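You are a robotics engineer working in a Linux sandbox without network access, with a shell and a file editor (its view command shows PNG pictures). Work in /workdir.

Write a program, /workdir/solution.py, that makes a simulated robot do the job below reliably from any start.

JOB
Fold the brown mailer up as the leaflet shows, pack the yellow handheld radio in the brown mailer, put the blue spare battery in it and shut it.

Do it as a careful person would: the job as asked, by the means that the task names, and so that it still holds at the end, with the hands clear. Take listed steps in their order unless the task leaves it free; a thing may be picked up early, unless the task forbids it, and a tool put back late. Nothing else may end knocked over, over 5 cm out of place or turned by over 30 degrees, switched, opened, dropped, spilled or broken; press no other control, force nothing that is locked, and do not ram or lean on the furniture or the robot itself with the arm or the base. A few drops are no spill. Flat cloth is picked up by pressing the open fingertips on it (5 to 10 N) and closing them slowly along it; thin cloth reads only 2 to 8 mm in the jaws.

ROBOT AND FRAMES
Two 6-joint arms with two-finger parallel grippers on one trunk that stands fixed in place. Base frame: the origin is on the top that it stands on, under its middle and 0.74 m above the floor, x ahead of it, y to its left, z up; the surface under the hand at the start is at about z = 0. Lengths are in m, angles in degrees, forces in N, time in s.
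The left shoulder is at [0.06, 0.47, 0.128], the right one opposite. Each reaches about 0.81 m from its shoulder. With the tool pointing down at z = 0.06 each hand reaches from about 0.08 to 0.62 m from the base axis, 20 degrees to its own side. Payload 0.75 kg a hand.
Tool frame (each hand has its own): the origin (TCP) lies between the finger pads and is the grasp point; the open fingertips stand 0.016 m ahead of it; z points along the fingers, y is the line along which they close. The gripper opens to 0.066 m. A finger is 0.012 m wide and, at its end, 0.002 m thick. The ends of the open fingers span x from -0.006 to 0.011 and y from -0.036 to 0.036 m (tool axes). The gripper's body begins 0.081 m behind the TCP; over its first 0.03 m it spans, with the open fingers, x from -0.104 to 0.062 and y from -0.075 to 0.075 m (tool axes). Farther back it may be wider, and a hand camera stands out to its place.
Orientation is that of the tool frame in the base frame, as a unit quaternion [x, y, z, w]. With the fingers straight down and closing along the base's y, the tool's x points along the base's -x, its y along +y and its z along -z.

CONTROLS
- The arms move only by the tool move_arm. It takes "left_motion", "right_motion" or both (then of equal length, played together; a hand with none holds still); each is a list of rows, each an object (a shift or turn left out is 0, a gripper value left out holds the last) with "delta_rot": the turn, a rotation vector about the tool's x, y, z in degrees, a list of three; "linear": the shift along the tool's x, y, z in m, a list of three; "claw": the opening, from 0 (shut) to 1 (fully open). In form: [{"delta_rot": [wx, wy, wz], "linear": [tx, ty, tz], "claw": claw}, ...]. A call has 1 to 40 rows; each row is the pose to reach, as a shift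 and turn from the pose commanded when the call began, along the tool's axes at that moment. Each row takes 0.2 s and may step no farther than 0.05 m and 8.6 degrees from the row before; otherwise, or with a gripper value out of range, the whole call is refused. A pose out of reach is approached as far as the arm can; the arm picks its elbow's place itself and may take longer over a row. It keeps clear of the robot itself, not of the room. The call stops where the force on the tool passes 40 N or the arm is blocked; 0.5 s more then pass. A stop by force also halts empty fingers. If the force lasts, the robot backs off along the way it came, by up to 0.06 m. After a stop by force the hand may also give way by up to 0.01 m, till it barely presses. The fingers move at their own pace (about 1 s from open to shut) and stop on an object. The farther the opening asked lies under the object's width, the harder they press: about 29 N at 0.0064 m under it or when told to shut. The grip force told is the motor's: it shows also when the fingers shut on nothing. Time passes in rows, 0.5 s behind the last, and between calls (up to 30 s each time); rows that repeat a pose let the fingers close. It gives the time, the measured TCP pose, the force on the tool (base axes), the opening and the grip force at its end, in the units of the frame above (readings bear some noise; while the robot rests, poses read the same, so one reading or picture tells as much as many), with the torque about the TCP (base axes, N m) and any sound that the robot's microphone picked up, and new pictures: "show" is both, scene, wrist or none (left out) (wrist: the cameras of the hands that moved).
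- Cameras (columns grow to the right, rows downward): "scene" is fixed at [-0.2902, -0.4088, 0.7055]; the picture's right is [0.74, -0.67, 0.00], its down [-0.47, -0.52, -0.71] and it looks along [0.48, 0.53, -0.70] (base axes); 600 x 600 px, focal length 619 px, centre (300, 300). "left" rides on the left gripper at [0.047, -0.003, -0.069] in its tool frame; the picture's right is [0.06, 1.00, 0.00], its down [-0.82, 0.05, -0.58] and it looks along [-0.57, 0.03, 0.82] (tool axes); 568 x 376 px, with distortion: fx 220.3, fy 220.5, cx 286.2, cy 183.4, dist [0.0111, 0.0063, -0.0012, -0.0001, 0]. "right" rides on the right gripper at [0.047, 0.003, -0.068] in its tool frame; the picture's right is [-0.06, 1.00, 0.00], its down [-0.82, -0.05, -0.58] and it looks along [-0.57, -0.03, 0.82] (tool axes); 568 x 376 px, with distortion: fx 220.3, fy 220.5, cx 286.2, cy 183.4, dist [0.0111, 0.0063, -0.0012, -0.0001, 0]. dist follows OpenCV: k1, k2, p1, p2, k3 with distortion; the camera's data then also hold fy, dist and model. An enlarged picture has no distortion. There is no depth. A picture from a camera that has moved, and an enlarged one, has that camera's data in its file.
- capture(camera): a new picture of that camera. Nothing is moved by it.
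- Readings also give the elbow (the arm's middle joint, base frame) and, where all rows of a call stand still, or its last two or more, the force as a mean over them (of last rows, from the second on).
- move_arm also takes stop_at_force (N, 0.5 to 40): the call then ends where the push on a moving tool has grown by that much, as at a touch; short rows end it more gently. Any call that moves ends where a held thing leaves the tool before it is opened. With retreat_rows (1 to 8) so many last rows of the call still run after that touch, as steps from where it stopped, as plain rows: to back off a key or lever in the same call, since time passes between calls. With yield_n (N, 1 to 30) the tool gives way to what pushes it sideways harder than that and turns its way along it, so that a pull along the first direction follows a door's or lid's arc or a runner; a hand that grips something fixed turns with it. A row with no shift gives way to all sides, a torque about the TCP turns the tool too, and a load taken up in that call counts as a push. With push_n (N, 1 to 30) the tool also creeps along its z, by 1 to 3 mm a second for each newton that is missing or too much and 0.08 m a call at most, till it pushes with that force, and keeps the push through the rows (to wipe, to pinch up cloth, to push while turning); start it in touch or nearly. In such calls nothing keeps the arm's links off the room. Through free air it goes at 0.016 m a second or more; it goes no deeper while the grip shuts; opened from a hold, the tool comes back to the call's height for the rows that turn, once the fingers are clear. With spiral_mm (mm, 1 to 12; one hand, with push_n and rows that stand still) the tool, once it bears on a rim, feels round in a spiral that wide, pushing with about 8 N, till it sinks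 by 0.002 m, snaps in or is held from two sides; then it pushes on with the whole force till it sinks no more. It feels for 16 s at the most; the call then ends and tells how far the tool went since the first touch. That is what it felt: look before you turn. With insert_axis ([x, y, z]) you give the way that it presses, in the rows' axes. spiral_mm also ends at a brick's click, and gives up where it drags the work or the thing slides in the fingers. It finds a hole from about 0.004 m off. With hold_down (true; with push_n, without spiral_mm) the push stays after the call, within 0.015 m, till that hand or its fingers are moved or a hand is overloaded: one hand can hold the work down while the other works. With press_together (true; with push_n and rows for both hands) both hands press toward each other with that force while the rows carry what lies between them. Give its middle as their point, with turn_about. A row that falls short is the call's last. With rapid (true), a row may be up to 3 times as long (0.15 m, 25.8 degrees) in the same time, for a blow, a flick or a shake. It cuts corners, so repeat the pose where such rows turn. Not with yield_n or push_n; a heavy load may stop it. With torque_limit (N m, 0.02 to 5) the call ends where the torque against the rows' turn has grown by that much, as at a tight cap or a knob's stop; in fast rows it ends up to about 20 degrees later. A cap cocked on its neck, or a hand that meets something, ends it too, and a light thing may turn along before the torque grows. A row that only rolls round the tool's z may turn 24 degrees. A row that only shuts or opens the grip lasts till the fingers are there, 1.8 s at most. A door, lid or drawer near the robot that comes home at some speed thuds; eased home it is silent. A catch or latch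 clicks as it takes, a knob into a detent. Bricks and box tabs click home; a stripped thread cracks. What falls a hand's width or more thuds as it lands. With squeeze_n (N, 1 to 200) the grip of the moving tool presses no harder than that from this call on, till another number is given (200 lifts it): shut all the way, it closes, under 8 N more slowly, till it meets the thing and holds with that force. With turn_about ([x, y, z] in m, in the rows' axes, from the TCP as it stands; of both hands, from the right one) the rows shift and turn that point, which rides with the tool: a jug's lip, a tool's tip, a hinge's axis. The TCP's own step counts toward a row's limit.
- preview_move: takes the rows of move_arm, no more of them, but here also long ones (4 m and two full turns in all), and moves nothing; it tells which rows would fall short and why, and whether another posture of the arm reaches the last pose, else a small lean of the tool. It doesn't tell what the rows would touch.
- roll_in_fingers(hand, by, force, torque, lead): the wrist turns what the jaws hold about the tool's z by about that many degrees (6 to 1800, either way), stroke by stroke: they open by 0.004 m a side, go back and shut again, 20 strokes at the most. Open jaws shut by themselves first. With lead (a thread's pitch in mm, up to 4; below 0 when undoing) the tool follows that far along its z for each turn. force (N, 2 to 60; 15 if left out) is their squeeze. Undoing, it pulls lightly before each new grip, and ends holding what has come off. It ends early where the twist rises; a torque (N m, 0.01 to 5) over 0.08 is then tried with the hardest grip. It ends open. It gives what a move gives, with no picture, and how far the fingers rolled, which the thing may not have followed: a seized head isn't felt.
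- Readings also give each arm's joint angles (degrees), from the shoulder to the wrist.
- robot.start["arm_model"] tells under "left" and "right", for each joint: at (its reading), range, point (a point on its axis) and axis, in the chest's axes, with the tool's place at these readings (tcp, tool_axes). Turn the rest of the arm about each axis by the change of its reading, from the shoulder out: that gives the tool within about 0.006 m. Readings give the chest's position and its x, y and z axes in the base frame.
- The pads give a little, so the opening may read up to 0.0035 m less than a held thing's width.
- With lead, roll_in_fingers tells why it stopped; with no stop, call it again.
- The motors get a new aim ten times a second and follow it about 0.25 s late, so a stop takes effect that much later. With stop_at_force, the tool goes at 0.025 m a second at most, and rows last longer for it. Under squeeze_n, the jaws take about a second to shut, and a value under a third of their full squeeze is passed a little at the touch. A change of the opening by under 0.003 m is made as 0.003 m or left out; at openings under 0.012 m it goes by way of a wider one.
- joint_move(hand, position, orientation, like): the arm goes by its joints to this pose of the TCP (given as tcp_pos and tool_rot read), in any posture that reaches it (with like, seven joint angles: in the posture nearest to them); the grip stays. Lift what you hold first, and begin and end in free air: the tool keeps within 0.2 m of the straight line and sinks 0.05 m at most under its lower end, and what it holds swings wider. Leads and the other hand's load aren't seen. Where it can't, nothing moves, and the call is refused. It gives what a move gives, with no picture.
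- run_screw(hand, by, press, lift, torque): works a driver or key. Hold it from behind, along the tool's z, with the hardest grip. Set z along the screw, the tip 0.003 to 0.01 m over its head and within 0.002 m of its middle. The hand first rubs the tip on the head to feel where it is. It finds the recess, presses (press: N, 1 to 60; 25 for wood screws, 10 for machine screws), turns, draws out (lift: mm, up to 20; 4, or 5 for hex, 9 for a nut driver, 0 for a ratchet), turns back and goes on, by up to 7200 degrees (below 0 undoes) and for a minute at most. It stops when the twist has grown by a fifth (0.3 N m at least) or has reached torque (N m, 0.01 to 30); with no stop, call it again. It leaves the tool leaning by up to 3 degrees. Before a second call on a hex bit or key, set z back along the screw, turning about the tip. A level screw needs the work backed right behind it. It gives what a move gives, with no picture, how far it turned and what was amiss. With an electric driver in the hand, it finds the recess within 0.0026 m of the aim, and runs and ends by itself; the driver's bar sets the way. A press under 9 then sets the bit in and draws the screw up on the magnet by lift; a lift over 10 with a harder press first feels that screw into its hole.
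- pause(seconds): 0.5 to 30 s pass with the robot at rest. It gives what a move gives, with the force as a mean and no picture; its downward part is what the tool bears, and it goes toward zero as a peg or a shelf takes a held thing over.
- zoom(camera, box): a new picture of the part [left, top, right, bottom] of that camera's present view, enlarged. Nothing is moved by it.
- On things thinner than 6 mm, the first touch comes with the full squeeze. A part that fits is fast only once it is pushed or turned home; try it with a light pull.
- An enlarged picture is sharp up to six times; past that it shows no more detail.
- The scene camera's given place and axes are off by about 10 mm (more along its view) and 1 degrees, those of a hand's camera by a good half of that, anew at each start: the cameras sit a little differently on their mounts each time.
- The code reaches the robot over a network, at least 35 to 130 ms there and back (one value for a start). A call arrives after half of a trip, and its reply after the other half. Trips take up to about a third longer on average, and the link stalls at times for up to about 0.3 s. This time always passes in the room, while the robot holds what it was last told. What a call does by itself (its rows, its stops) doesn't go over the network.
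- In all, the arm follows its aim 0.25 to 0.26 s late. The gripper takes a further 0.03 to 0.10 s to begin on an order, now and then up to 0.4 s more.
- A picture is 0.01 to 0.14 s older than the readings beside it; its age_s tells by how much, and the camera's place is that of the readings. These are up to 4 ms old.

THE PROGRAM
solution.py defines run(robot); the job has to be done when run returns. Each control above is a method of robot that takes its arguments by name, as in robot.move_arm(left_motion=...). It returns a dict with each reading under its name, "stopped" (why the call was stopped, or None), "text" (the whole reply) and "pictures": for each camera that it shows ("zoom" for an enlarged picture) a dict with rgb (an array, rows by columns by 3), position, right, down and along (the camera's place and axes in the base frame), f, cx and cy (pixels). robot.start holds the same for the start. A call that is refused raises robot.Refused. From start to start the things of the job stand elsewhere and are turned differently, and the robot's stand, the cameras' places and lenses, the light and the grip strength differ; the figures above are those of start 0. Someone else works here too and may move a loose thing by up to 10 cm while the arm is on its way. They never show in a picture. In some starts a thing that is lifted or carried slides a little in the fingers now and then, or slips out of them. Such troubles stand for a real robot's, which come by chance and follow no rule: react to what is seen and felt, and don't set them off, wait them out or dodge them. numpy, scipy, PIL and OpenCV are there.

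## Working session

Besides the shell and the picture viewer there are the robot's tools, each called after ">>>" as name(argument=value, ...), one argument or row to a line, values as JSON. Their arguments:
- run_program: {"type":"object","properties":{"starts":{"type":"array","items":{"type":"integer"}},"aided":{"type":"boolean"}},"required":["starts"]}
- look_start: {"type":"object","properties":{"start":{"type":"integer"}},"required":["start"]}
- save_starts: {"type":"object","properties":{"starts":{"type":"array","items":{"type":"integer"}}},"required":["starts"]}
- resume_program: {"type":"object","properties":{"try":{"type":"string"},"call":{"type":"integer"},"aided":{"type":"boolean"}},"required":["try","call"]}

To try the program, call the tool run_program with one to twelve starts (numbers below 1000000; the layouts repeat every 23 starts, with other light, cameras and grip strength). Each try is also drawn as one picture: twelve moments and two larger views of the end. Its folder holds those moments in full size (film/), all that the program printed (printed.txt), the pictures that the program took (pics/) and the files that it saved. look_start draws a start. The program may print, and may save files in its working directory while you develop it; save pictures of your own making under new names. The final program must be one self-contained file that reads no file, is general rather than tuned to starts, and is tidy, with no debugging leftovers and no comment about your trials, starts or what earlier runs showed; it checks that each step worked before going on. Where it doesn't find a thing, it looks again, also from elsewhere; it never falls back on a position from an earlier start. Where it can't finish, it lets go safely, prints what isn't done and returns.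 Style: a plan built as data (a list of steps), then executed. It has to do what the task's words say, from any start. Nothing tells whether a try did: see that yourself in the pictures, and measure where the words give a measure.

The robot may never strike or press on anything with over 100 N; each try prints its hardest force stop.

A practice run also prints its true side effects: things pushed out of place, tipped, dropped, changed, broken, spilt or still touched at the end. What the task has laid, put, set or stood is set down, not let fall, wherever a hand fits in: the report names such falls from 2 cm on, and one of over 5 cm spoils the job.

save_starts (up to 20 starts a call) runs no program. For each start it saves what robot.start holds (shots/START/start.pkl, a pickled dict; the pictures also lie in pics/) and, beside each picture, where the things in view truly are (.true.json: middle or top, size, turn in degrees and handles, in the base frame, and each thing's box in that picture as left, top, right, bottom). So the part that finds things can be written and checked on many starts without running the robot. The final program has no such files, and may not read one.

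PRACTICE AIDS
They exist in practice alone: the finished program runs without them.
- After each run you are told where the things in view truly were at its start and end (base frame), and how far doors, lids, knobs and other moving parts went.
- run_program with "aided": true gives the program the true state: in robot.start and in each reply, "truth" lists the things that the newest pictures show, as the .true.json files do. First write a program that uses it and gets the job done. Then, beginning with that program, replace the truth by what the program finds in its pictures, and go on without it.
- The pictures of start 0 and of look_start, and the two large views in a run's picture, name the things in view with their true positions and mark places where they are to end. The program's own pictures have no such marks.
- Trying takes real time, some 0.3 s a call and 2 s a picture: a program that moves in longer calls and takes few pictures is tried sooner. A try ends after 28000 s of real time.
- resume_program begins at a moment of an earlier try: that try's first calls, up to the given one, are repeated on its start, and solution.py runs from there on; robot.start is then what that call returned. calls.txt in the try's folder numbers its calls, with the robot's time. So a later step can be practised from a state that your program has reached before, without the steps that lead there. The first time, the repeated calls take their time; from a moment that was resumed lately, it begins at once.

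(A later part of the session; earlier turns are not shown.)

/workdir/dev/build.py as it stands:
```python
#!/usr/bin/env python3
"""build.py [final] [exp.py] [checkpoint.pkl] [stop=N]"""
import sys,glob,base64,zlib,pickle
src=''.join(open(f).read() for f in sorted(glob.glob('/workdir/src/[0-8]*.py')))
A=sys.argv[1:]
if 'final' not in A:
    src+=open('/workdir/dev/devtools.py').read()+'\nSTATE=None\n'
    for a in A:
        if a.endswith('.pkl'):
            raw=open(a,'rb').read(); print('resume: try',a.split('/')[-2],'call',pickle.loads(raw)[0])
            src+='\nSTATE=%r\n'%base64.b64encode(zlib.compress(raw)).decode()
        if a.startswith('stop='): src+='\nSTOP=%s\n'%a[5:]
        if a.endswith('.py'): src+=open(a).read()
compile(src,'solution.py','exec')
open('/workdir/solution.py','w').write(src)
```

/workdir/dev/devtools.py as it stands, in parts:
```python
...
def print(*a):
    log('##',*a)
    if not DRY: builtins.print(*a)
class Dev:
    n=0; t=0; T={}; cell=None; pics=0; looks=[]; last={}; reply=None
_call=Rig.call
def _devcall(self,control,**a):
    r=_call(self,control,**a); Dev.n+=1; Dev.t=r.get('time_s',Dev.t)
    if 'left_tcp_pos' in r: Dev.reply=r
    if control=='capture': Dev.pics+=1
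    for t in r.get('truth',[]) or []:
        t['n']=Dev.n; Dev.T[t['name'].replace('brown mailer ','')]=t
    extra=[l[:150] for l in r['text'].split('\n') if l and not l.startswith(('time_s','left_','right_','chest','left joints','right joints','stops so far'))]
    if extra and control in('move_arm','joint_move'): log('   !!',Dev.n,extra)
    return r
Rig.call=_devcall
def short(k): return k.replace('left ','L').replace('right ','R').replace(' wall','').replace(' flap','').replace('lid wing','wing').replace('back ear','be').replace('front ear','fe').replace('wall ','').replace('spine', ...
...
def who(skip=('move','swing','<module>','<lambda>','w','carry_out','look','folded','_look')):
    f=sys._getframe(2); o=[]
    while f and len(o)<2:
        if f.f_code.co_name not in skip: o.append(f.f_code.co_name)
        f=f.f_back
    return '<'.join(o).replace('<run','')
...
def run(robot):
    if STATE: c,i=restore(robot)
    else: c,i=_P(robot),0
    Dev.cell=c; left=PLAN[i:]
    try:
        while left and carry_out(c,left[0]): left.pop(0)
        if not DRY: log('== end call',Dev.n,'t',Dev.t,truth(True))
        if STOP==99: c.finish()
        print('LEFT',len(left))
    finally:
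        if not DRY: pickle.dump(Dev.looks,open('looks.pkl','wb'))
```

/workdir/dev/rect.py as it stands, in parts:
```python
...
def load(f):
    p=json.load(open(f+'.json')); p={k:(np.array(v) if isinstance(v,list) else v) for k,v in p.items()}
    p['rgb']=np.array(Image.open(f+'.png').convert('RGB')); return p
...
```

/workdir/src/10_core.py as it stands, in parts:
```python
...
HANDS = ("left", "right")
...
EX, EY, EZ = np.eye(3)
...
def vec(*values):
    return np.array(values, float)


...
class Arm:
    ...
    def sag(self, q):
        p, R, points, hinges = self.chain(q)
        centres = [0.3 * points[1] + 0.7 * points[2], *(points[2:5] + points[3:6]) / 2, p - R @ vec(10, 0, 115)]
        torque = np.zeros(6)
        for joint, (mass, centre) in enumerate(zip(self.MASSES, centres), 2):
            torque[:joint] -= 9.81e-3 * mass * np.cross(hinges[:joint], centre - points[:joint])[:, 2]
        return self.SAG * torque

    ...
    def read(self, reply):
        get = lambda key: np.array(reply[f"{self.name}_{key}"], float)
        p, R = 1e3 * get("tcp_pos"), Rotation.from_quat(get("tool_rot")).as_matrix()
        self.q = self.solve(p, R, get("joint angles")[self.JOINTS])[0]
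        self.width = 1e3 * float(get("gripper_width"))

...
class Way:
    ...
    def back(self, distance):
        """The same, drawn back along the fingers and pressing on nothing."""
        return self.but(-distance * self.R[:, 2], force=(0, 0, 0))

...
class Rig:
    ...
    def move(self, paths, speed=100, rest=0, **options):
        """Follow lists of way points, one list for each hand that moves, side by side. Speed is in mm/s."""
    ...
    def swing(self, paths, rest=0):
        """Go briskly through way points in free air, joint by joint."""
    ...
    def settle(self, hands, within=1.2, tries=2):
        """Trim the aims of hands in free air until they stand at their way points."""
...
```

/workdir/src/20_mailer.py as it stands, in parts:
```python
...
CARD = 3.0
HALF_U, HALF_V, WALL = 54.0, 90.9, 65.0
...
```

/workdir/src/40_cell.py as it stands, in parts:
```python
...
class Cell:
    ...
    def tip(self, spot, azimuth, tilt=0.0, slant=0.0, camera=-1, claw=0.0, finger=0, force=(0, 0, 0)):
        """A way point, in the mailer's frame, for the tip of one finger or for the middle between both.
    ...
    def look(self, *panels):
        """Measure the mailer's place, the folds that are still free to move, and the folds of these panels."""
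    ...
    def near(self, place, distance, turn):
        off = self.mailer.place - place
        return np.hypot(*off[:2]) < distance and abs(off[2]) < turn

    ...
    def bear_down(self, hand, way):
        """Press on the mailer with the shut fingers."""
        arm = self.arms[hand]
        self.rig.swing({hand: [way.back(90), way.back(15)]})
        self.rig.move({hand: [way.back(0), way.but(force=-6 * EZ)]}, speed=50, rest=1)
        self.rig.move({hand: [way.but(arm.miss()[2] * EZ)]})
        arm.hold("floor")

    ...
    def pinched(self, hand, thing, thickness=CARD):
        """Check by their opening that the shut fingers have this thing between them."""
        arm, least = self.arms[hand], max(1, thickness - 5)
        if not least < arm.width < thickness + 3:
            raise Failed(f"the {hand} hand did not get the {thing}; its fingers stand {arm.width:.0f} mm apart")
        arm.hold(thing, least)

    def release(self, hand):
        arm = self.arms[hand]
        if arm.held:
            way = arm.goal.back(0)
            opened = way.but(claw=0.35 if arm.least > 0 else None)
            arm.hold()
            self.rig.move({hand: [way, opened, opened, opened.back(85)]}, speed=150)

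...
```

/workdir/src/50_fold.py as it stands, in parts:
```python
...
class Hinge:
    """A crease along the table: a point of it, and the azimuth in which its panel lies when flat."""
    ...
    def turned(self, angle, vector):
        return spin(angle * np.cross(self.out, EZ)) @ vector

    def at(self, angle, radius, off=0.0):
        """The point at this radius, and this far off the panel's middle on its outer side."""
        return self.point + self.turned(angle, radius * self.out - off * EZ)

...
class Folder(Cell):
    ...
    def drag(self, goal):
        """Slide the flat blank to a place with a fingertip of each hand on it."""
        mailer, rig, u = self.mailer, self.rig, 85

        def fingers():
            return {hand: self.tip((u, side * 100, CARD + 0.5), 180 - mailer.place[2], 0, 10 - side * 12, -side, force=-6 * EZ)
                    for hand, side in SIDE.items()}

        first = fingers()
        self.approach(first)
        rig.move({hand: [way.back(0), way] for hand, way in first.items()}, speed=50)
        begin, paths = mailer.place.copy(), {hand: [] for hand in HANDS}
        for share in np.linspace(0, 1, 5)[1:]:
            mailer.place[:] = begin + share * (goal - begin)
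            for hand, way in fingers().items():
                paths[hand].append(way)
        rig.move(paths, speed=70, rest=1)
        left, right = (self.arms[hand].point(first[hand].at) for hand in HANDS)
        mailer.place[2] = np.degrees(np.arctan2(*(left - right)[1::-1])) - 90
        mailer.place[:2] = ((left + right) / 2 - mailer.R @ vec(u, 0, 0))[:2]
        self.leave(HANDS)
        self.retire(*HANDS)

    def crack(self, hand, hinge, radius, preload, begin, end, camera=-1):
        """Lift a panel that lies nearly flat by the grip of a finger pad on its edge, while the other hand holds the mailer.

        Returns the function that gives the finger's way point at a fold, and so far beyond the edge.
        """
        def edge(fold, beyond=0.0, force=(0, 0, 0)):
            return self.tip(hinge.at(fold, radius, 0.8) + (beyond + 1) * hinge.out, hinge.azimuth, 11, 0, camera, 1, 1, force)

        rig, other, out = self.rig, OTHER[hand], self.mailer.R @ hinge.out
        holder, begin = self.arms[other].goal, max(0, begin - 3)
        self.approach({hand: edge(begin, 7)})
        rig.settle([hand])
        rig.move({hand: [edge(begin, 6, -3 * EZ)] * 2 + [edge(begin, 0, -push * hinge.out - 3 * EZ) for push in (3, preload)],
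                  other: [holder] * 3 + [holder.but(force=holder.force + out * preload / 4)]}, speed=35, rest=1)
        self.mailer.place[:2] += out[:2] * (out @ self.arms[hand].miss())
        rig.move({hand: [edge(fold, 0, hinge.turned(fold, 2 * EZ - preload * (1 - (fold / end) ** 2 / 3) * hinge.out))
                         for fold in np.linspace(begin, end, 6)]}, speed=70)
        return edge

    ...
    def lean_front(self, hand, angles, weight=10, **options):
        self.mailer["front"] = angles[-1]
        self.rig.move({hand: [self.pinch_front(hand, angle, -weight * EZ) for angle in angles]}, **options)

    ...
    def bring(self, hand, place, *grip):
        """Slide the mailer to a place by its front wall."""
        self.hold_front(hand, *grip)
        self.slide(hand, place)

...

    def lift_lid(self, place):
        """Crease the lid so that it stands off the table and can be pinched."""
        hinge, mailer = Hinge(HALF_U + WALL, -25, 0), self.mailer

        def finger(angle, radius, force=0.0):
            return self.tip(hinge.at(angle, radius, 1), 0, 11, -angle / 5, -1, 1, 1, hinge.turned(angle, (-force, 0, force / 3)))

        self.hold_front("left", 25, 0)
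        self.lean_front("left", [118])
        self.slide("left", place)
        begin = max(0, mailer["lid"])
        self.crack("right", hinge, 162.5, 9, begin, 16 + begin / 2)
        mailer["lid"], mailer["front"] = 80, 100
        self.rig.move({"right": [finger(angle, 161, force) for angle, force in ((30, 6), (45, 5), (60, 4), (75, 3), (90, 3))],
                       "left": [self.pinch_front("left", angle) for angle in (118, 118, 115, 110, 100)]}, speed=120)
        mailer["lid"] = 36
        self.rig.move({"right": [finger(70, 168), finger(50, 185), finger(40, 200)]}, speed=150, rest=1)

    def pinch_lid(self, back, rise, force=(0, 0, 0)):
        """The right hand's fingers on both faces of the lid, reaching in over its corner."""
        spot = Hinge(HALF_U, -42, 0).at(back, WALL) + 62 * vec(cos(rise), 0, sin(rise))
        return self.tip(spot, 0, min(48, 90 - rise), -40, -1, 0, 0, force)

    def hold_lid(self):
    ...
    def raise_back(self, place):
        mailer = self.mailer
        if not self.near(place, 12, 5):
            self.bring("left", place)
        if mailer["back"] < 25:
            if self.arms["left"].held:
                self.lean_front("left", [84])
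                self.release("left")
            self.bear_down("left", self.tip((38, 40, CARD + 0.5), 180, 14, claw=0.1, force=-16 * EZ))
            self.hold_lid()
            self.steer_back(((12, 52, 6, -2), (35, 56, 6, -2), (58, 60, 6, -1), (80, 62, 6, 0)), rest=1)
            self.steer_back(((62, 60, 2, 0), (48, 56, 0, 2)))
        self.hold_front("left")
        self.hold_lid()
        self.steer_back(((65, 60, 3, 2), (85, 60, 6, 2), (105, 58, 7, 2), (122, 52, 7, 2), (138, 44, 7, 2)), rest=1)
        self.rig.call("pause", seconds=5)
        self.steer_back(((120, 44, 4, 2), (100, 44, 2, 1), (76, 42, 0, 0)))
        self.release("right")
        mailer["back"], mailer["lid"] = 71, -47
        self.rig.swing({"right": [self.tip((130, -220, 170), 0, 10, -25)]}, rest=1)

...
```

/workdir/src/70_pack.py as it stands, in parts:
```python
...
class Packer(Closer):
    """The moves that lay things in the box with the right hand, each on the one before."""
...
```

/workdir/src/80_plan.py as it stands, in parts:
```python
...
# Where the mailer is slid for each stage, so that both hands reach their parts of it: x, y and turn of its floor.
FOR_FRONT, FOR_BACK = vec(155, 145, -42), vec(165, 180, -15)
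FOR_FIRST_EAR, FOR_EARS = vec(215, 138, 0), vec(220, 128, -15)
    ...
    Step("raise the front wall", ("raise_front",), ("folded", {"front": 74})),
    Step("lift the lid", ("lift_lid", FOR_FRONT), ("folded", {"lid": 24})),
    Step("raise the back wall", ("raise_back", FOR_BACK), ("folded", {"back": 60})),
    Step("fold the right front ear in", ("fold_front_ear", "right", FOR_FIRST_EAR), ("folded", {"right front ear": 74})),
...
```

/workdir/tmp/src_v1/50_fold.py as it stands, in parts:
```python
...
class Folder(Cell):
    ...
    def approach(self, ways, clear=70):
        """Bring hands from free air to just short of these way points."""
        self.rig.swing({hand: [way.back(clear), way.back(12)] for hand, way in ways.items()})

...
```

View /workdir/tmp/leaf.png

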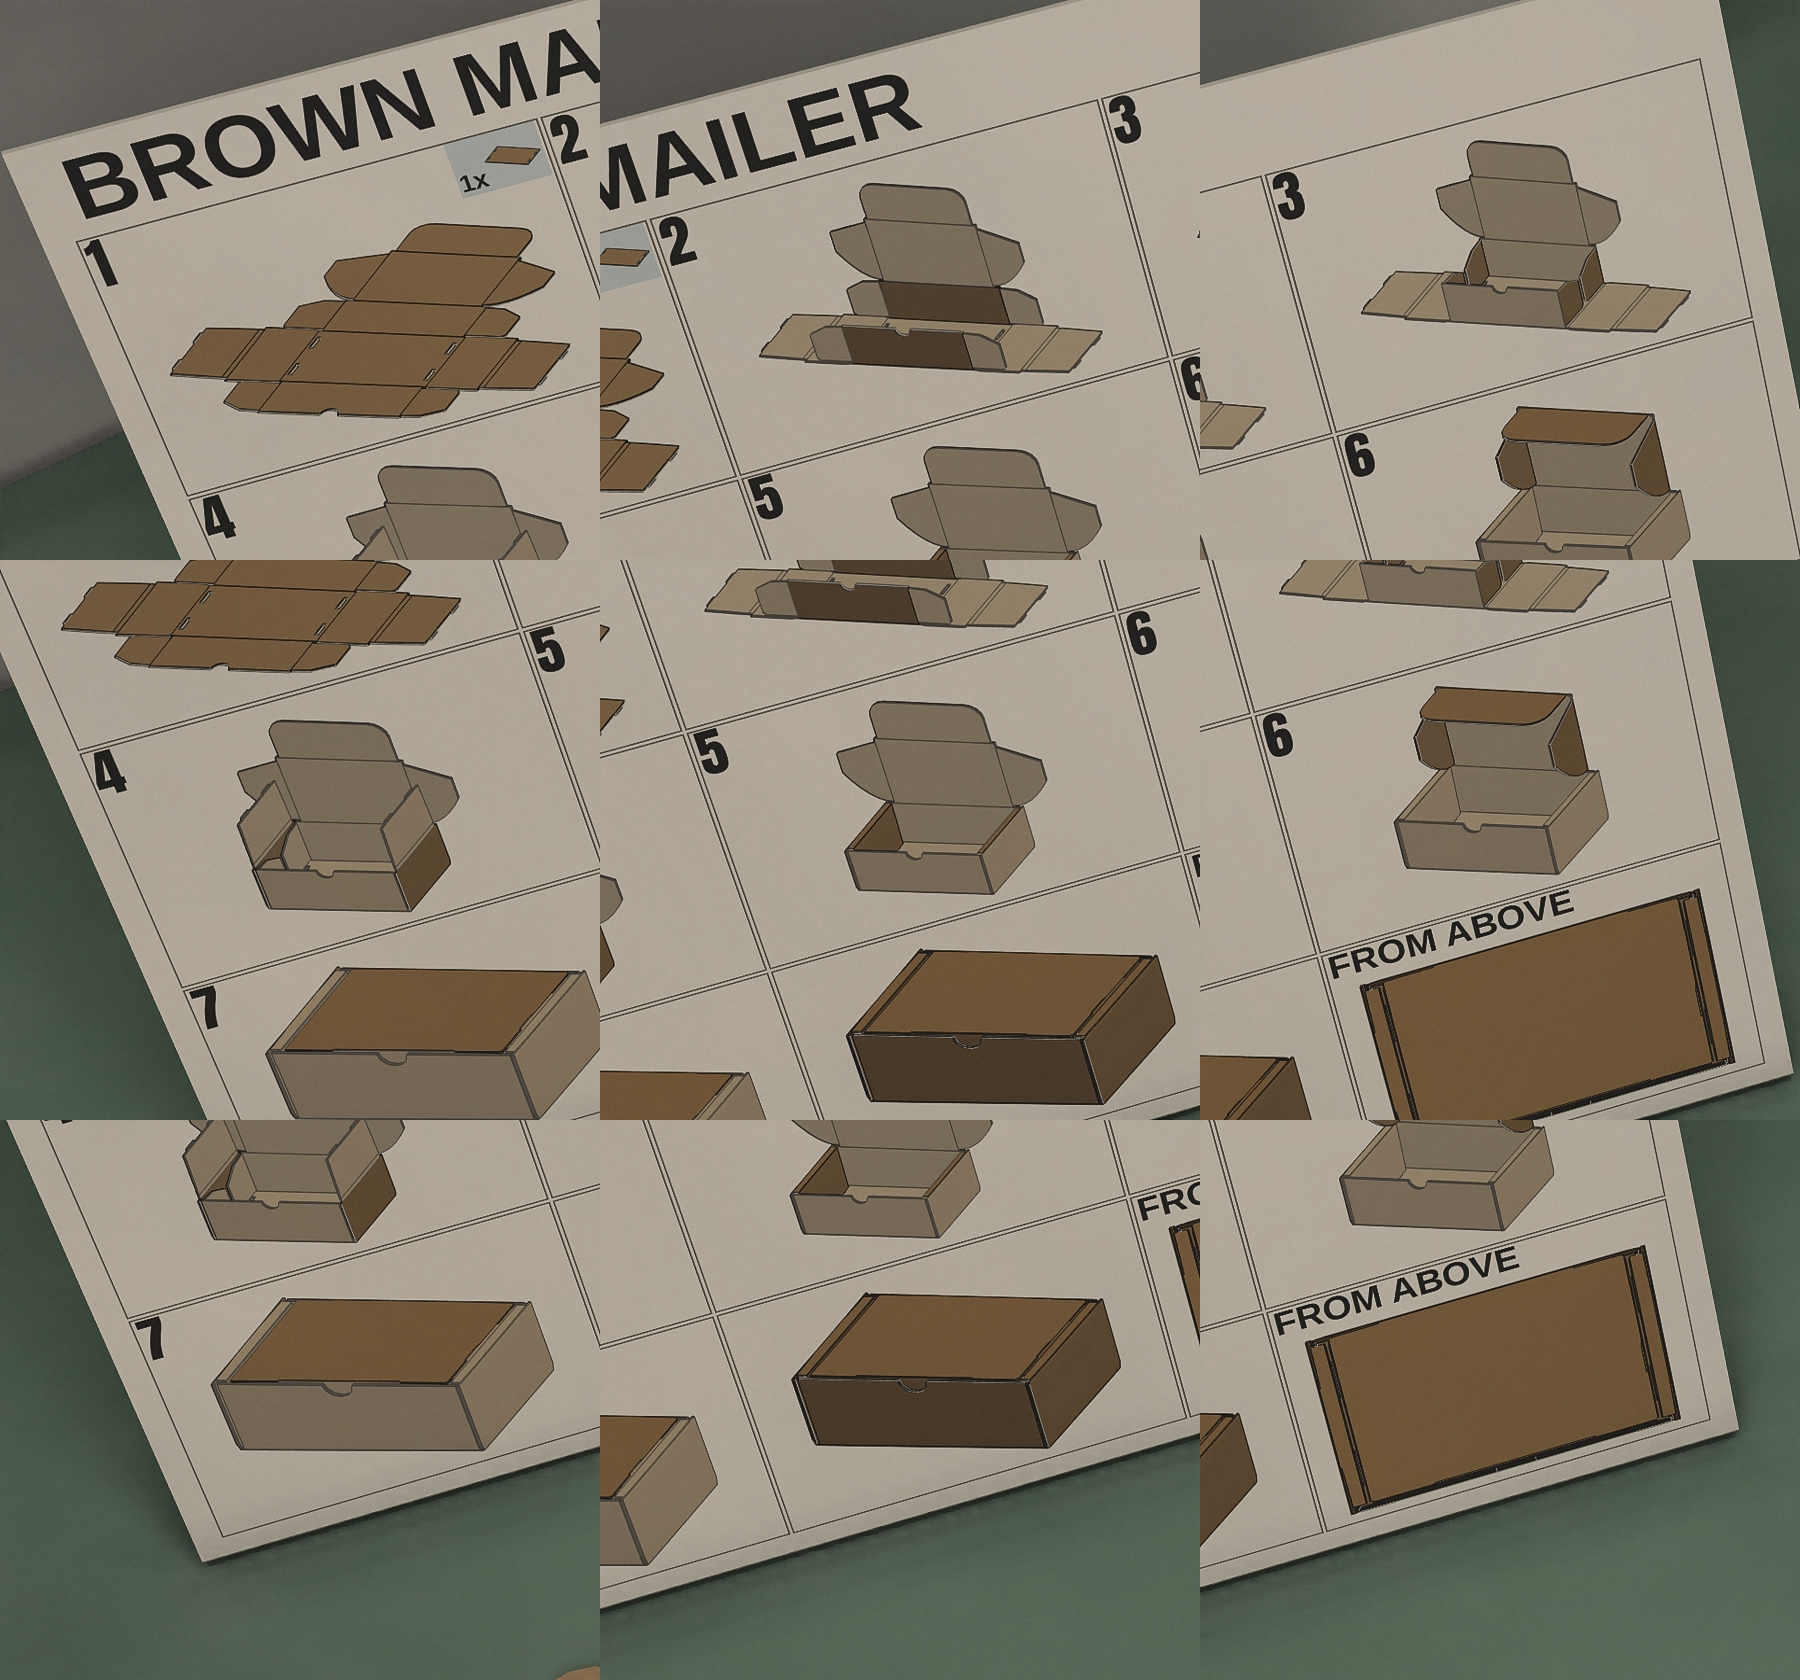

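View /workdir/runs/052_start18/film.png

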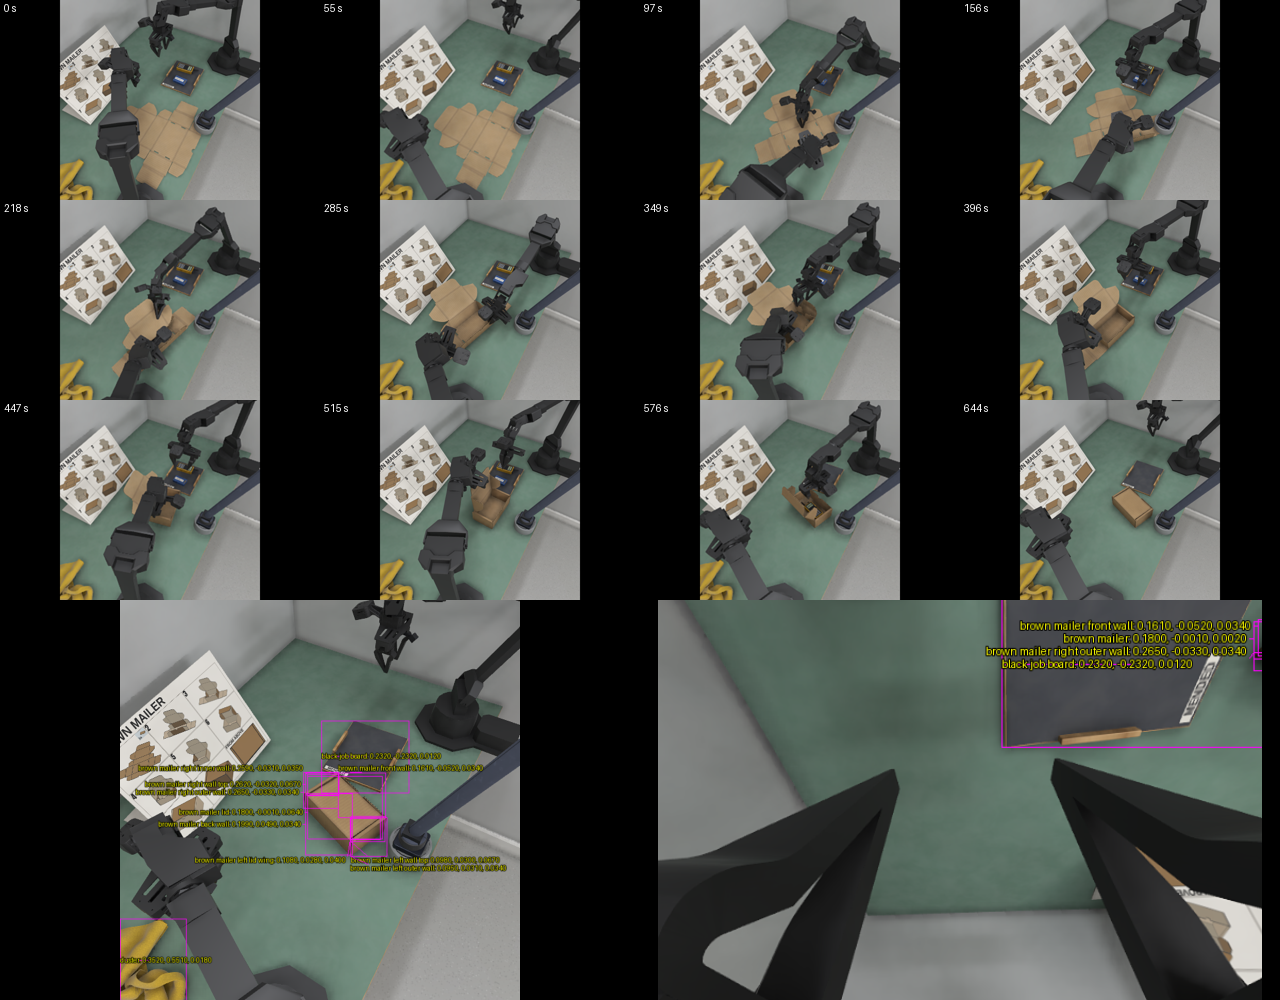

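```bash
cd /workdir && cat dev/dry.py; python3 - <<'E'
import json,glob
for s in range(23):
    T=json.load(open(sorted(glob.glob(f'shots/{s}/pics/*scene.true.json')+glob.glob(f'shots/{s}/*scene.true.json'))[0]))
    T=T if isinstance(T,list) else T.get('things',T)
    o=[]
    for t in T:
        n=t['name']
        if n=='brown mailer' or not n.startswith('brown mailer ') or 'leaflet' in n:
            c=t.get('centre',t.get('top'))
            o.append(f"{n.split()[-1][:5]}({c[0]*1e3:.0f},{c[1]*1e3:.0f},{t.get('yaw',0):.0f})")
    print(s,' '.join(o))
E
```

```text
"""dry.py [-v]: run solution.py kinematically from its STATE; prints joint ranges and clearances per move"""
import sys,pickle
from scipy.spatial import cKDTree
exec(open('/workdir/solution.py').read())
def box(lo,hi,s=8):
    g=np.stack(np.meshgrid(*[np.linspace(a,b,max(2,int((b-a)/s)+1)) for a,b in zip(lo,hi)]),-1).reshape(-1,3)
    return g[((g==np.array(lo))|(g==np.array(hi))).any(1)]
PARTS={'rail':box((-22,-75,-111),(22,75,-81)),'mount':box((-104,-25,-125),(0,25,-81)),'cam':box((25,-25,-111),(65,25,-62)),'wrist':box((-35,-35,-225),(35,35,-111),12)}
def cloud(arm,q,claw):
    p,R,pts,_=arm.chain(q+arm.zero); F=[]
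    for d in range(18,98,6):
        w=min(28,6+d*.34); t=min(27,2+d*.36)
        for s in(1,-1): F+=[(x,s*(33*claw+y),16-d) for x in np.linspace(-w,w,7) for y in(0,t)]
    C={k:v@R.T+p for k,v in {**PARTS,'finger':np.array(F)}.items()}
    C['arm']=np.array([pts[2]+(pts[4]-pts[2])*k+o for k in np.linspace(0,1,12) for o in np.vstack([np.eye(3),-np.eye(3)])*30])
    return C
G=np.stack(np.meshgrid(np.arange(-120,283,4.),np.arange(-228,229,4.)),-1).reshape(-1,2)
PP=[(lambda g:np.c_[g,np.full(len(g),1.5)])(G[inside(G,p[3])]) for p in PANELS.values()]
OWN=np.concatenate([[i]*len(p) for i,p in enumerate(PP)])
class Mock:
    def __getattr__(s,k):
        def f(**a):
            if k=='pause': Dev.t+=a['seconds']
            return {'text':'','stopped':None}
        return f
VERB='-v' in sys.argv; last={}
def play(self,aims,**o):
    import inspect
    who=[f.function for f in inspect.stack()[1:7] if f.function not in('move','swing','<module>','<lambda>','w','carry_out')][:2]
    m=Dev.cell.mailer; n=len(next(iter(aims.values()))); best={}; now=np.r_[m.place,m.folds]; was=last.get('m',now); last['m']=now
    Q={h:np.array(LOG[h][-n:] if len(LOG[h])>=n else LOG[h]+LOG[h][-1:]*(n-len(LOG[h]))) if LOG[h] else None for h in aims}
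    for i in range(n):
        t=Mailer(); x=was+(now-was)*(i+1)/n if not o.get('rapid') else now; t.place,t.folds=x[:3],x[3:]
        tree=cKDTree(np.vstack([p@R.T+s for p,R,s in zip(PP,*t.frames())]))
        C={h:cloud(a,Q[h][i] if Q.get(h) is not None else a.goal_q,aims[h][i][1] if h in aims else a.goal.claw) for h,a in self.arms.items()}
        A={h:np.vstack(list(c.values())) for h,c in C.items()}
        d={'hands':cKDTree(A['left']).query(A['right'],distance_upper_bound=99)[0].min()}
        for h,c in C.items():
            d[h[0]+'.post']=np.hypot(A[h][:,0]+.08*A[h][:,2],A[h][:,1]).min()-25; d[h[0]+'.table']=min(v[:,2].min() for k,v in c.items() if k!='finger'); d[h[0]+'.leaflet']=np.where(A[h][:,1]>-190,.85*(np.interp(A[h][:,1],(-135,0,100,300),(392,433,434,402))-A[h][:,0]+.66*A[h][:,2]),99).min()
            d[h[0]+'.base']=np.where(A[h][:,2]<150,np.hypot(A[h][:,0]-60,np.abs(A[h][:,1])-470)-60,99).min()
            for k,v in c.items():
                dd,ii=tree.query(v,distance_upper_bound=12)
                for j in np.flatnonzero(dd<(4 if k=='finger' else 9)):
                    if k=='finger' and NAMES[OWN[ii[j]]]=='front' and (aims[h][i][1] if h in aims else self.arms[h].goal.claw)<.05: continue
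                    if k=='finger' and self.arms[h].held and (NAMES[OWN[ii[j]]]==self.arms[h].held or self.arms[h].held=='floor'): continue
                    key=f"{h[0]}.{k}/{short(NAMES[OWN[ii[j]]])}"; d[key]=min(d.get(key,99),dd[j]-1.5)
        for k,v in d.items(): best[k]=min(best.get(k,99),v)
    bad={k:round(v) for k,v in best.items() if v<15}
    for h in aims:
        a=self.arms[h]; R=np.array([a.aim]+[r[0] for r in aims[h]]); P=[a.chain(q)[:2] for q in R]; k=3 if o.get('rapid') else 1
        if max(np.linalg.norm(b[0]-c[0]) for b,c in zip(P,P[1:]))>48*k or max(np.linalg.norm(turn_of(b[1].T@c[1])) for b,c in zip(P,P[1:]))>8.4*k: pass
        if R[:,4].min()<20: bad[h[0]+'.wristangle']=round(R[:,4].min())
        if R[:,2].min()<25 or R[:,2].max()>160: bad[h[0]+'.elbow']=(round(R[:,2].min()),round(R[:,2].max()))
        if np.abs(R[:,5]).max()>165: bad[h[0]+'.rotate']=round(np.abs(R[:,5]).max())
        if np.abs(np.diff(R,axis=0)).max()>16: bad[h[0]+'.jstep']=round(np.abs(np.diff(R,axis=0)).max())
        a.aim=R[-1]; a.q=a.goal_q.copy(); a.width=66*a.goal.claw
    for h in LOG: LOG[h].clear()
    Dev.t+=.2*n+.6
    if VERB or bad: print(f'  {Dev.t:.0f}s',*who,n,str(bad).replace("'",""),*([f"{h[0]}{self.arms[h].q.round().astype(int)}" for h in aims] if VERB else []))
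LOG={h:[] for h in HANDS}; _af=Arm.aim_for
def af(self,way,q): LOG[self.name].append(q); return _af(self,way,q)
Arm.aim_for=af; _res=restore
def restore(r):
    c,i=_res(r)
    if 'fast' not in c.__dict__:
        c.__class__=Packer; c.fast=set(); c.stack={}; i=1
        for a in c.arms.values(): a.hold()
    return c,i
def _dfind(s,view,floor,middle,reach):
    s.score=1
    if reach==70: return np.r_[Dev.cell.mailer.at(0,16,0)[:2],-20]
    return vec(136,-223,-86) if s is RADIO else vec(60,-221,-90)
Item.find=_dfind; Item.on_table=lambda *a:False; Rig.settle=lambda *a,**k:None
def _pin(self,hand,thing,thickness=CARD): self.arms[hand].hold(thing,1); self.arms[hand].width=thickness
def _dlook(self,*p):
    if not self.arms['left'].held and not self.arms['right'].held and not self.fast and self.mailer['front']>83: self.mailer['front']=82
Cell.pinched=_pin; Rig.play=play; Cell.view=lambda *a,**k:None; Cell.look=_dlook; DRY=True
run(Mock()); print('time',round(Dev.t))
0 maile(138,144,-122) radio(186,-242,-90) batte(86,-233,-97) leafl(554,32,-109) board(131,-235,-93)
1 maile(117,176,-74) radio(237,-262,-81) batte(136,-270,-88) leafl(549,48,-103) board(181,-265,-84)
2 maile(159,119,-57) radio(160,-244,-79) batte(60,-254,-86) leafl(562,4,-104)
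3 maile(157,154,-70) radio(177,-247,-83) batte(76,-250,-90) leafl(549,151,-81) board(121,-247,-86)
4 maile(111,150,-95) radio(191,-265,-79) batte(91,-275,-86) leafl(527,134,-82) board(136,-269,-82)
5 maile(139,123,-98) radio(174,-246,-89) batte(74,-238,-96) leafl(581,78,-95) board(119,-240,-92)
6 maile(150,155,-85) radio(178,-256,-85) batte(77,-257,-92) leafl(564,64,-88)
7 maile(153,131,-57) radio(204,-230,-74) batte(105,-250,-81) leafl(558,29,-99) board(149,-240,-77)
8 maile(142,56,-75) radio(213,-263,-81) batte(112,-270,-88) duste(352,551,0) board(157,-265,-84)
9 maile(84,143,-90) radio(135,-225,-89) batte(34,-218,-96) leafl(554,54,-106) board(79,-220,-92)
10 maile(162,124,-78) radio(207,-222,-86) batte(106,-221,-93) leafl(548,4,-93) board(151,-220,-89)
11 maile(159,108,-122) radio(197,-249,-85) batte(96,-249,-92) leafl(578,130,-89) board(141,-248,-88)
12 maile(141,109,-93) radio(170,-261,-79) batte(70,-271,-86) leafl(545,180,-89)
13 maile(84,152,-89) radio(137,-250,-84) batte(37,-251,-91) leafl(567,150,-96) board(82,-249,-87)
14 maile(156,147,-92) radio(136,-223,-86) batte(35,-221,-93) leafl(565,-26,-82)
15 maile(162,95,-56) radio(173,-256,-78) batte(73,-270,-85) leafl(549,144,-73)
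16 maile(77,167,-85) radio(150,-239,-92) batte(50,-227,-99) leafl(575,28,-77) board(95,-231,-95)
17 maile(144,151,-109) radio(133,-252,-88) batte(32,-247,-95) leafl(576,48,-100) board(77,-248,-91)
18 maile(105,148,-88) radio(232,-287,-174) batte(229,-187,179) board(232,-232,-177) leafl(592,76,-87)
19 maile(95,177,-119) radio(171,-234,-79) batte(70,-245,-86) leafl(545,195,-85) board(115,-239,-82)
20 maile(131,160,-74) radio(170,-246,-88) batte(70,-240,-95) leafl(545,58,-103)
21 maile(154,99,-94) radio(199,-240,-82) batte(98,-246,-89) leafl(570,116,-99)
22 maile(157,115,-81) radio(265,-223,-11) batte(238,-321,-18) leafl(549,-5,-108) board(248,-277,-14)
```

```bash
cd /workdir && cp -r src tmp/src_v2 && python3 - <<'E'
import re
p='src/50_fold.py'; s=open(p).read()
a=s.index('    def lift_lid(self, place):'); b=s.index('    def pinch_lid(')
s=s[:a]+'''    def hold_floor(self):
        """Bear down on the floor with the left hand, close to the back wall."""
        arm = self.arms["left"]
        if arm.held == "front":
            self.lean_front("left", [84])
        if arm.held != "floor":
            self.release("left")
            self.bear_down("left", self.tip((38, 40, CARD + 0.5), 180, 14, claw=0.1, force=-16 * EZ))

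    def lift_lid(self, place):
        """Crease the lid so that it stands off the table and can be pinched."""
        hinge, mailer = Hinge(HALF_U + WALL, -25, 0), self.mailer

        def finger(angle, radius, claw, force=0.0):
            return self.tip(hinge.at(angle, radius, 1), 0, 11, -angle / 5, -1, claw, 1, hinge.turned(angle, (-force, 0, 1)))

        if not self.near(place, 8, 4):
            self.bring("left", place, 25, 0)
        self.hold_floor()
        self.rig.swing({"right": [finger(0, 160, 1).back(85)]}, rest=1)
        self.look()
        begin = max(0, mailer.rise)
        self.crack("right", hinge, 162.5, 9, begin, 16 + begin / 2)
        mailer["lid"] = 80
        self.rig.move({"right": [finger(angle, 161, claw, force) for angle, claw, force in (
            (30, 1, 7), (45, 1, 6), (60, 0.8, 5), (73, 0.6, 5), (86, 0.5, 5))]}, rest=2)
        mailer["lid"] = 36
        self.rig.move({"right": [finger(70, 168, 0.6), finger(50, 185, 0.8), finger(40, 200, 1)]}, speed=150, rest=1)

    def lid_lifted(self):
        self.look()
        return self.mailer.rise > 22

'''+s[b:]
s=s.replace('''        if not self.near(place, 12, 5):
            self.bring("left", place)
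        if mailer["back"] < 25:
            if self.arms["left"].held:
                self.lean_front("left", [84])
                self.release("left")
            self.bear_down("left", self.tip((38, 40, CARD + 0.5), 180, 14, claw=0.1, force=-16 * EZ))
            self.hold_lid()
''','''        if not self.near(place, 16, 7):
            self.bring("left", place)
        if mailer["back"] < 25:
            self.hold_floor()
            self.hold_lid()
''')
s=s.replace('''        rig.move({hand: [edge(begin, 6, -3 * EZ)] * 2 + [edge(begin, 0, -push * hinge.out - 3 * EZ) for push in (3, preload)],''',
'''        down = (5 if begin * radius < 200 else 0) * EZ
        rig.move({hand: [edge(begin, 6, -down)] * 2 + [edge(begin, -1, -push * hinge.out - down) for push in (3, preload)],''')
s=s.replace('''        self.approach(first)
        rig.move({hand: [way.back(0), way] for hand, way in first.items()}, speed=50)
''','''        self.approach(first)
        rig.settle(HANDS)
        rig.move({hand: [way.back(0), way] for hand, way in first.items()}, speed=50)
''')
open(p,'w').write(s)
p='src/80_plan.py'; s=open(p).read()
s=s.replace('("folded", {"lid": 24})','("lid_lifted",)').replace('("raise_back", FOR_BACK)','("raise_back", FOR_WALLS)').replace('FOR_FRONT, FOR_BACK = vec(155, 145, -42), vec(165, 180, -15)','FOR_WALLS = vec(155, 145, -42)').replace('FOR_FRONT','FOR_WALLS')
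open(p,'w').write(s)
p='dev/devtools.py'; s=open(p).read()
s=s.replace('''    if control=='capture': Dev.pics+=1
''','''    if control=='capture': Dev.pics+=1
    if control in('move_arm','joint_move') and not DRY:
        for h,x in self.arms.items():
            if h+'_motion' in a or a.get('hand')==h:
                Dev.joints.append(dict(n=Dev.n,h=h,who=who(('move','swing','<module>','<lambda>','w','play','call','command')),control=control,rapid=a.get('rapid'),aim=x.aim.copy(),q=x.q.copy(),goal=x.goal_q.copy(),sag=x.sag(x.q),lean=x.lean.copy(),trim=x.trim.copy(),
                    force=x.goal.force.copy(),held=x.held,F=r[h+'_contact_force'],T=r[h+'_ft_torque'],rows=a.get(h+'_motion',[])[-3:]))
''').replace('looks=[];','looks=[]; joints=[];').replace("if not DRY: pickle.dump(Dev.looks,open('looks.pkl','wb'))","if not DRY: pickle.dump(Dev.looks,open('looks.pkl','wb')); pickle.dump(Dev.joints,open('joints.pkl','wb'))")
open(p,'w').write(s)
p='dev/dry.py'; s=open(p).read()
s=s.replace("Cell.pinched=_pin;","Cell.pinched=_pin; Packer.lid_lifted=lambda s:True;")
open(p,'w').write(s)
E
python3 dev/build.py runs/052_start0/ck_2.pkl stop=6 && python3 dev/dry.py -v | cut -c1-200 | sed -n '12,60p'
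```

```text
resume: try 052_start0 call 37
##   19s raise_front 3 {} r[56 30 72 13 77  6]
##   22s lean_front raise_front 13 {hands: 14, l.table: 9, l.rail/back: 7} l[ 61  36  95  18 100 -73]
##   29s lean_front raise_front 8 {} l[ 74   0 128   4  54 -57]
== 3 lift the lid call 38 t 29 > 
##   30s lean_front hold_floor 2 {} l[ 80  -6 136  -5  45 -45]
##   32s release hold_floor 8 {l.finger/front: 2} l[ 81 -16 128  -4  63 -46]
##   33s bear_down hold_floor 4 {} l[ 70   3 128 -12  36 -50]
##   35s bear_down hold_floor 4 {} l[ 70   5 129 -12  34 -49]
##   35s bear_down hold_floor 1 {} l[ 70   5 129 -12  34 -49]
##   36s lift_lid 2 {} r[52 33 66 13 81  2]
##   38s approach crack 3 {} r[52 37 74 13 70  0]
##   39s crack lift_lid 6 {} r[53 38 74 13 68  1] l[ 70   5 129 -12  34 -49]
##   41s crack lift_lid 6 {} r[54 35 70 13 74  3]
##   44s lift_lid 13 {} r[70 24 69  6 67 23]
##   46s lift_lid 7 {} r[54 25 71 12 75  6]
== 4 raise the back wall call 38 t 46 > 
##   48s hold_lid raise_back 7 {} r[ 45   0 133  92  36 -60]
##   52s hold_lid raise_back 14 {r.mount/tuck: 6, r.cam/Rwing: 7, r.finger/lid: -1, r.finger/Rwing: -1, r.finger/tuck: -1} r[ 58  18 119 108  23 -71]
##   55s steer_back raise_back 11 {r.mount/tuck: 5, r.cam/Rwing: 6, r.finger/Rwing: -1, r.finger/tuck: -1, l.rail/lid: 3, r.wristangle: 13} r[ 72  12 107  20  14  19]
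##   56s steer_back raise_back 4 {r.mount/tuck: 6, r.cam/Rwing: 7, r.finger/Rwing: -1, r.finger/tuck: -1, r.wristangle: 13} r[ 65  12 113  69  15 -30]
##   58s release take 6 {r.mount/tuck: 6, r.cam/Rwing: 7, r.finger/Rwing: -1, r.finger/tuck: -1} l[ 72  -8 125  -9  50 -52]
##   59s take hold_front 4 {r.mount/tuck: 6, r.cam/Rwing: 7, r.finger/Rwing: -1, r.finger/tuck: -1} l[ 50 -29 137  21  63 -88]
##   60s take hold_front 2 {r.mount/tuck: 6, r.cam/Rwing: 7, r.finger/Rwing: -1, r.finger/tuck: -1} l[ 55 -23 142  23  51 -88]
##   63s take hold_front 12 {r.mount/tuck: 6, r.cam/Rwing: 7, r.finger/Rwing: -1, r.finger/tuck: -1} l[ 59 -14 146  28  38 -91]
##   64s lean_front hold_front 2 {r.mount/tuck: 6, r.cam/Rwing: 7, r.finger/Rwing: -1, r.finger/tuck: -1} l[ 58 -13 144  27  40 -91]
##   67s steer_back raise_back 11 {r.mount/tuck: 0, r.cam/Rwing: 3, r.finger/Rwing: -1, r.finger/tuck: -1, r.wristangle: 10, r.jstep: 28} r[ 73  18 111 113  15 -62] l[ 58 -12 144  27  41 -91]
##   74s steer_back raise_back 7 {r.mount/tuck: 6, r.finger/Rwing: -1, r.finger/tuck: -1, r.cam/Rwing: 7, r.wristangle: 15} r[ 63  14 116 102  24 -55] l[ 58 -12 144  27  41 -91]
##   76s release raise_back 8 {r.mount/tuck: 6, r.cam/Rwing: 7, r.finger/lid: -1, r.finger/Rwing: -1, r.finger/tuck: -1} r[ 56  -2 126  88  29 -44]
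##   78s raise_back 8 {} r[ 85 -15 119  -7  50  43]
== 5 fold the right front ear in call 39 t 78 > 
##   81s slide bring 10 {} l[ 67 -11 142  11  28 -31]
##   84s fold_front_ear 12 {} r[  77    8  102    7   50 -102]
##   85s fold_front_ear 2 {} r[  78   13  103    7   44 -103]
##   89s fold_front_ear 18 {r.finger/Rfe: -1} r[  74   33   80    8   47 -107]
##   94s fold_front_ear 8 {r.finger/Rfe: 0} r[  70   16   93    9   51 -110]
== 6 fold the right back ear in call 40 t 94 > 
## LEFT 15
## time 94
```

```bash
cd /workdir && python3 - <<'E'
p='src/80_plan.py'; s=open(p).read()
s=s.replace('("raise_back", FOR_WALLS)','("raise_back", FOR_BACK)').replace('FOR_WALLS = vec(155, 145, -42)','FOR_FRONT, FOR_BACK = vec(155, 145, -42), vec(165, 180, -15)').replace('FOR_WALLS','FOR_FRONT')
open(p,'w').write(s)
p='src/50_fold.py'; s=open(p).read()
s=s.replace('''        if not self.near(place, 16, 7):
            self.bring("left", place)
''','''        if not self.near(place, 12, 5):
            self.bring("left", place, 25, 0)
''')
open(p,'w').write(s)
E
python3 dev/build.py runs/052_start0/ck_2.pkl stop=5 && python3 dev/dry.py | cut -c1-200 | sed -n '3,60p'; python3 dev/build.py stop=5
```

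```text
resume: try 052_start0 call 37
##   22s lean_front raise_front 13 {hands: 14, l.table: 9, l.rail/back: 7}
== 3 lift the lid call 38 t 29 > 
##   32s release hold_floor 8 {l.finger/front: 2}
== 4 raise the back wall call 38 t 46 > 
##   59s release hold_floor 8 {l.finger/front: 2}
##   68s hold_lid raise_back 14 {r.leaflet: 11, r.mount/tuck: 6, r.cam/Rwing: 7, r.finger/lid: -1, r.finger/Rwing: -1, r.finger/tuck: -1}
##   71s steer_back raise_back 11 {r.mount/tuck: 5, r.cam/Rwing: 6, r.finger/Rwing: -1, r.finger/tuck: -1, l.rail/lid: 3}
##   72s steer_back raise_back 4 {r.mount/tuck: 6, r.cam/Rwing: 7, r.finger/Rwing: -1, r.finger/tuck: -1}
##   74s release take 6 {r.mount/tuck: 6, r.cam/Rwing: 7, r.finger/Rwing: -1, r.finger/tuck: -1}
##   75s take hold_front 4 {r.mount/tuck: 6, r.cam/Rwing: 7, r.finger/Rwing: -1, r.finger/tuck: -1}
##   76s take hold_front 2 {r.mount/tuck: 6, r.cam/Rwing: 7, r.finger/Rwing: -1, r.finger/tuck: -1}
##   79s take hold_front 12 {r.mount/tuck: 6, r.cam/Rwing: 7, r.finger/Rwing: -1, r.finger/tuck: -1}
##   80s lean_front hold_front 2 {r.mount/tuck: 6, r.cam/Rwing: 7, r.finger/Rwing: -1, r.finger/tuck: -1}
##   83s steer_back raise_back 11 {r.mount/tuck: 0, r.cam/Rwing: 3, r.finger/Rwing: -1, r.finger/tuck: -1}
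##   90s steer_back raise_back 7 {r.mount/tuck: 6, r.finger/Rwing: -1, r.finger/tuck: -1, r.cam/Rwing: 7}
##   92s release raise_back 8 {r.mount/tuck: 6, r.cam/Rwing: 7, r.finger/lid: -1, r.finger/Rwing: -1, r.finger/tuck: -1}
== 5 fold the right front ear in call 39 t 94 > 
## LEFT 16
## time 94
```

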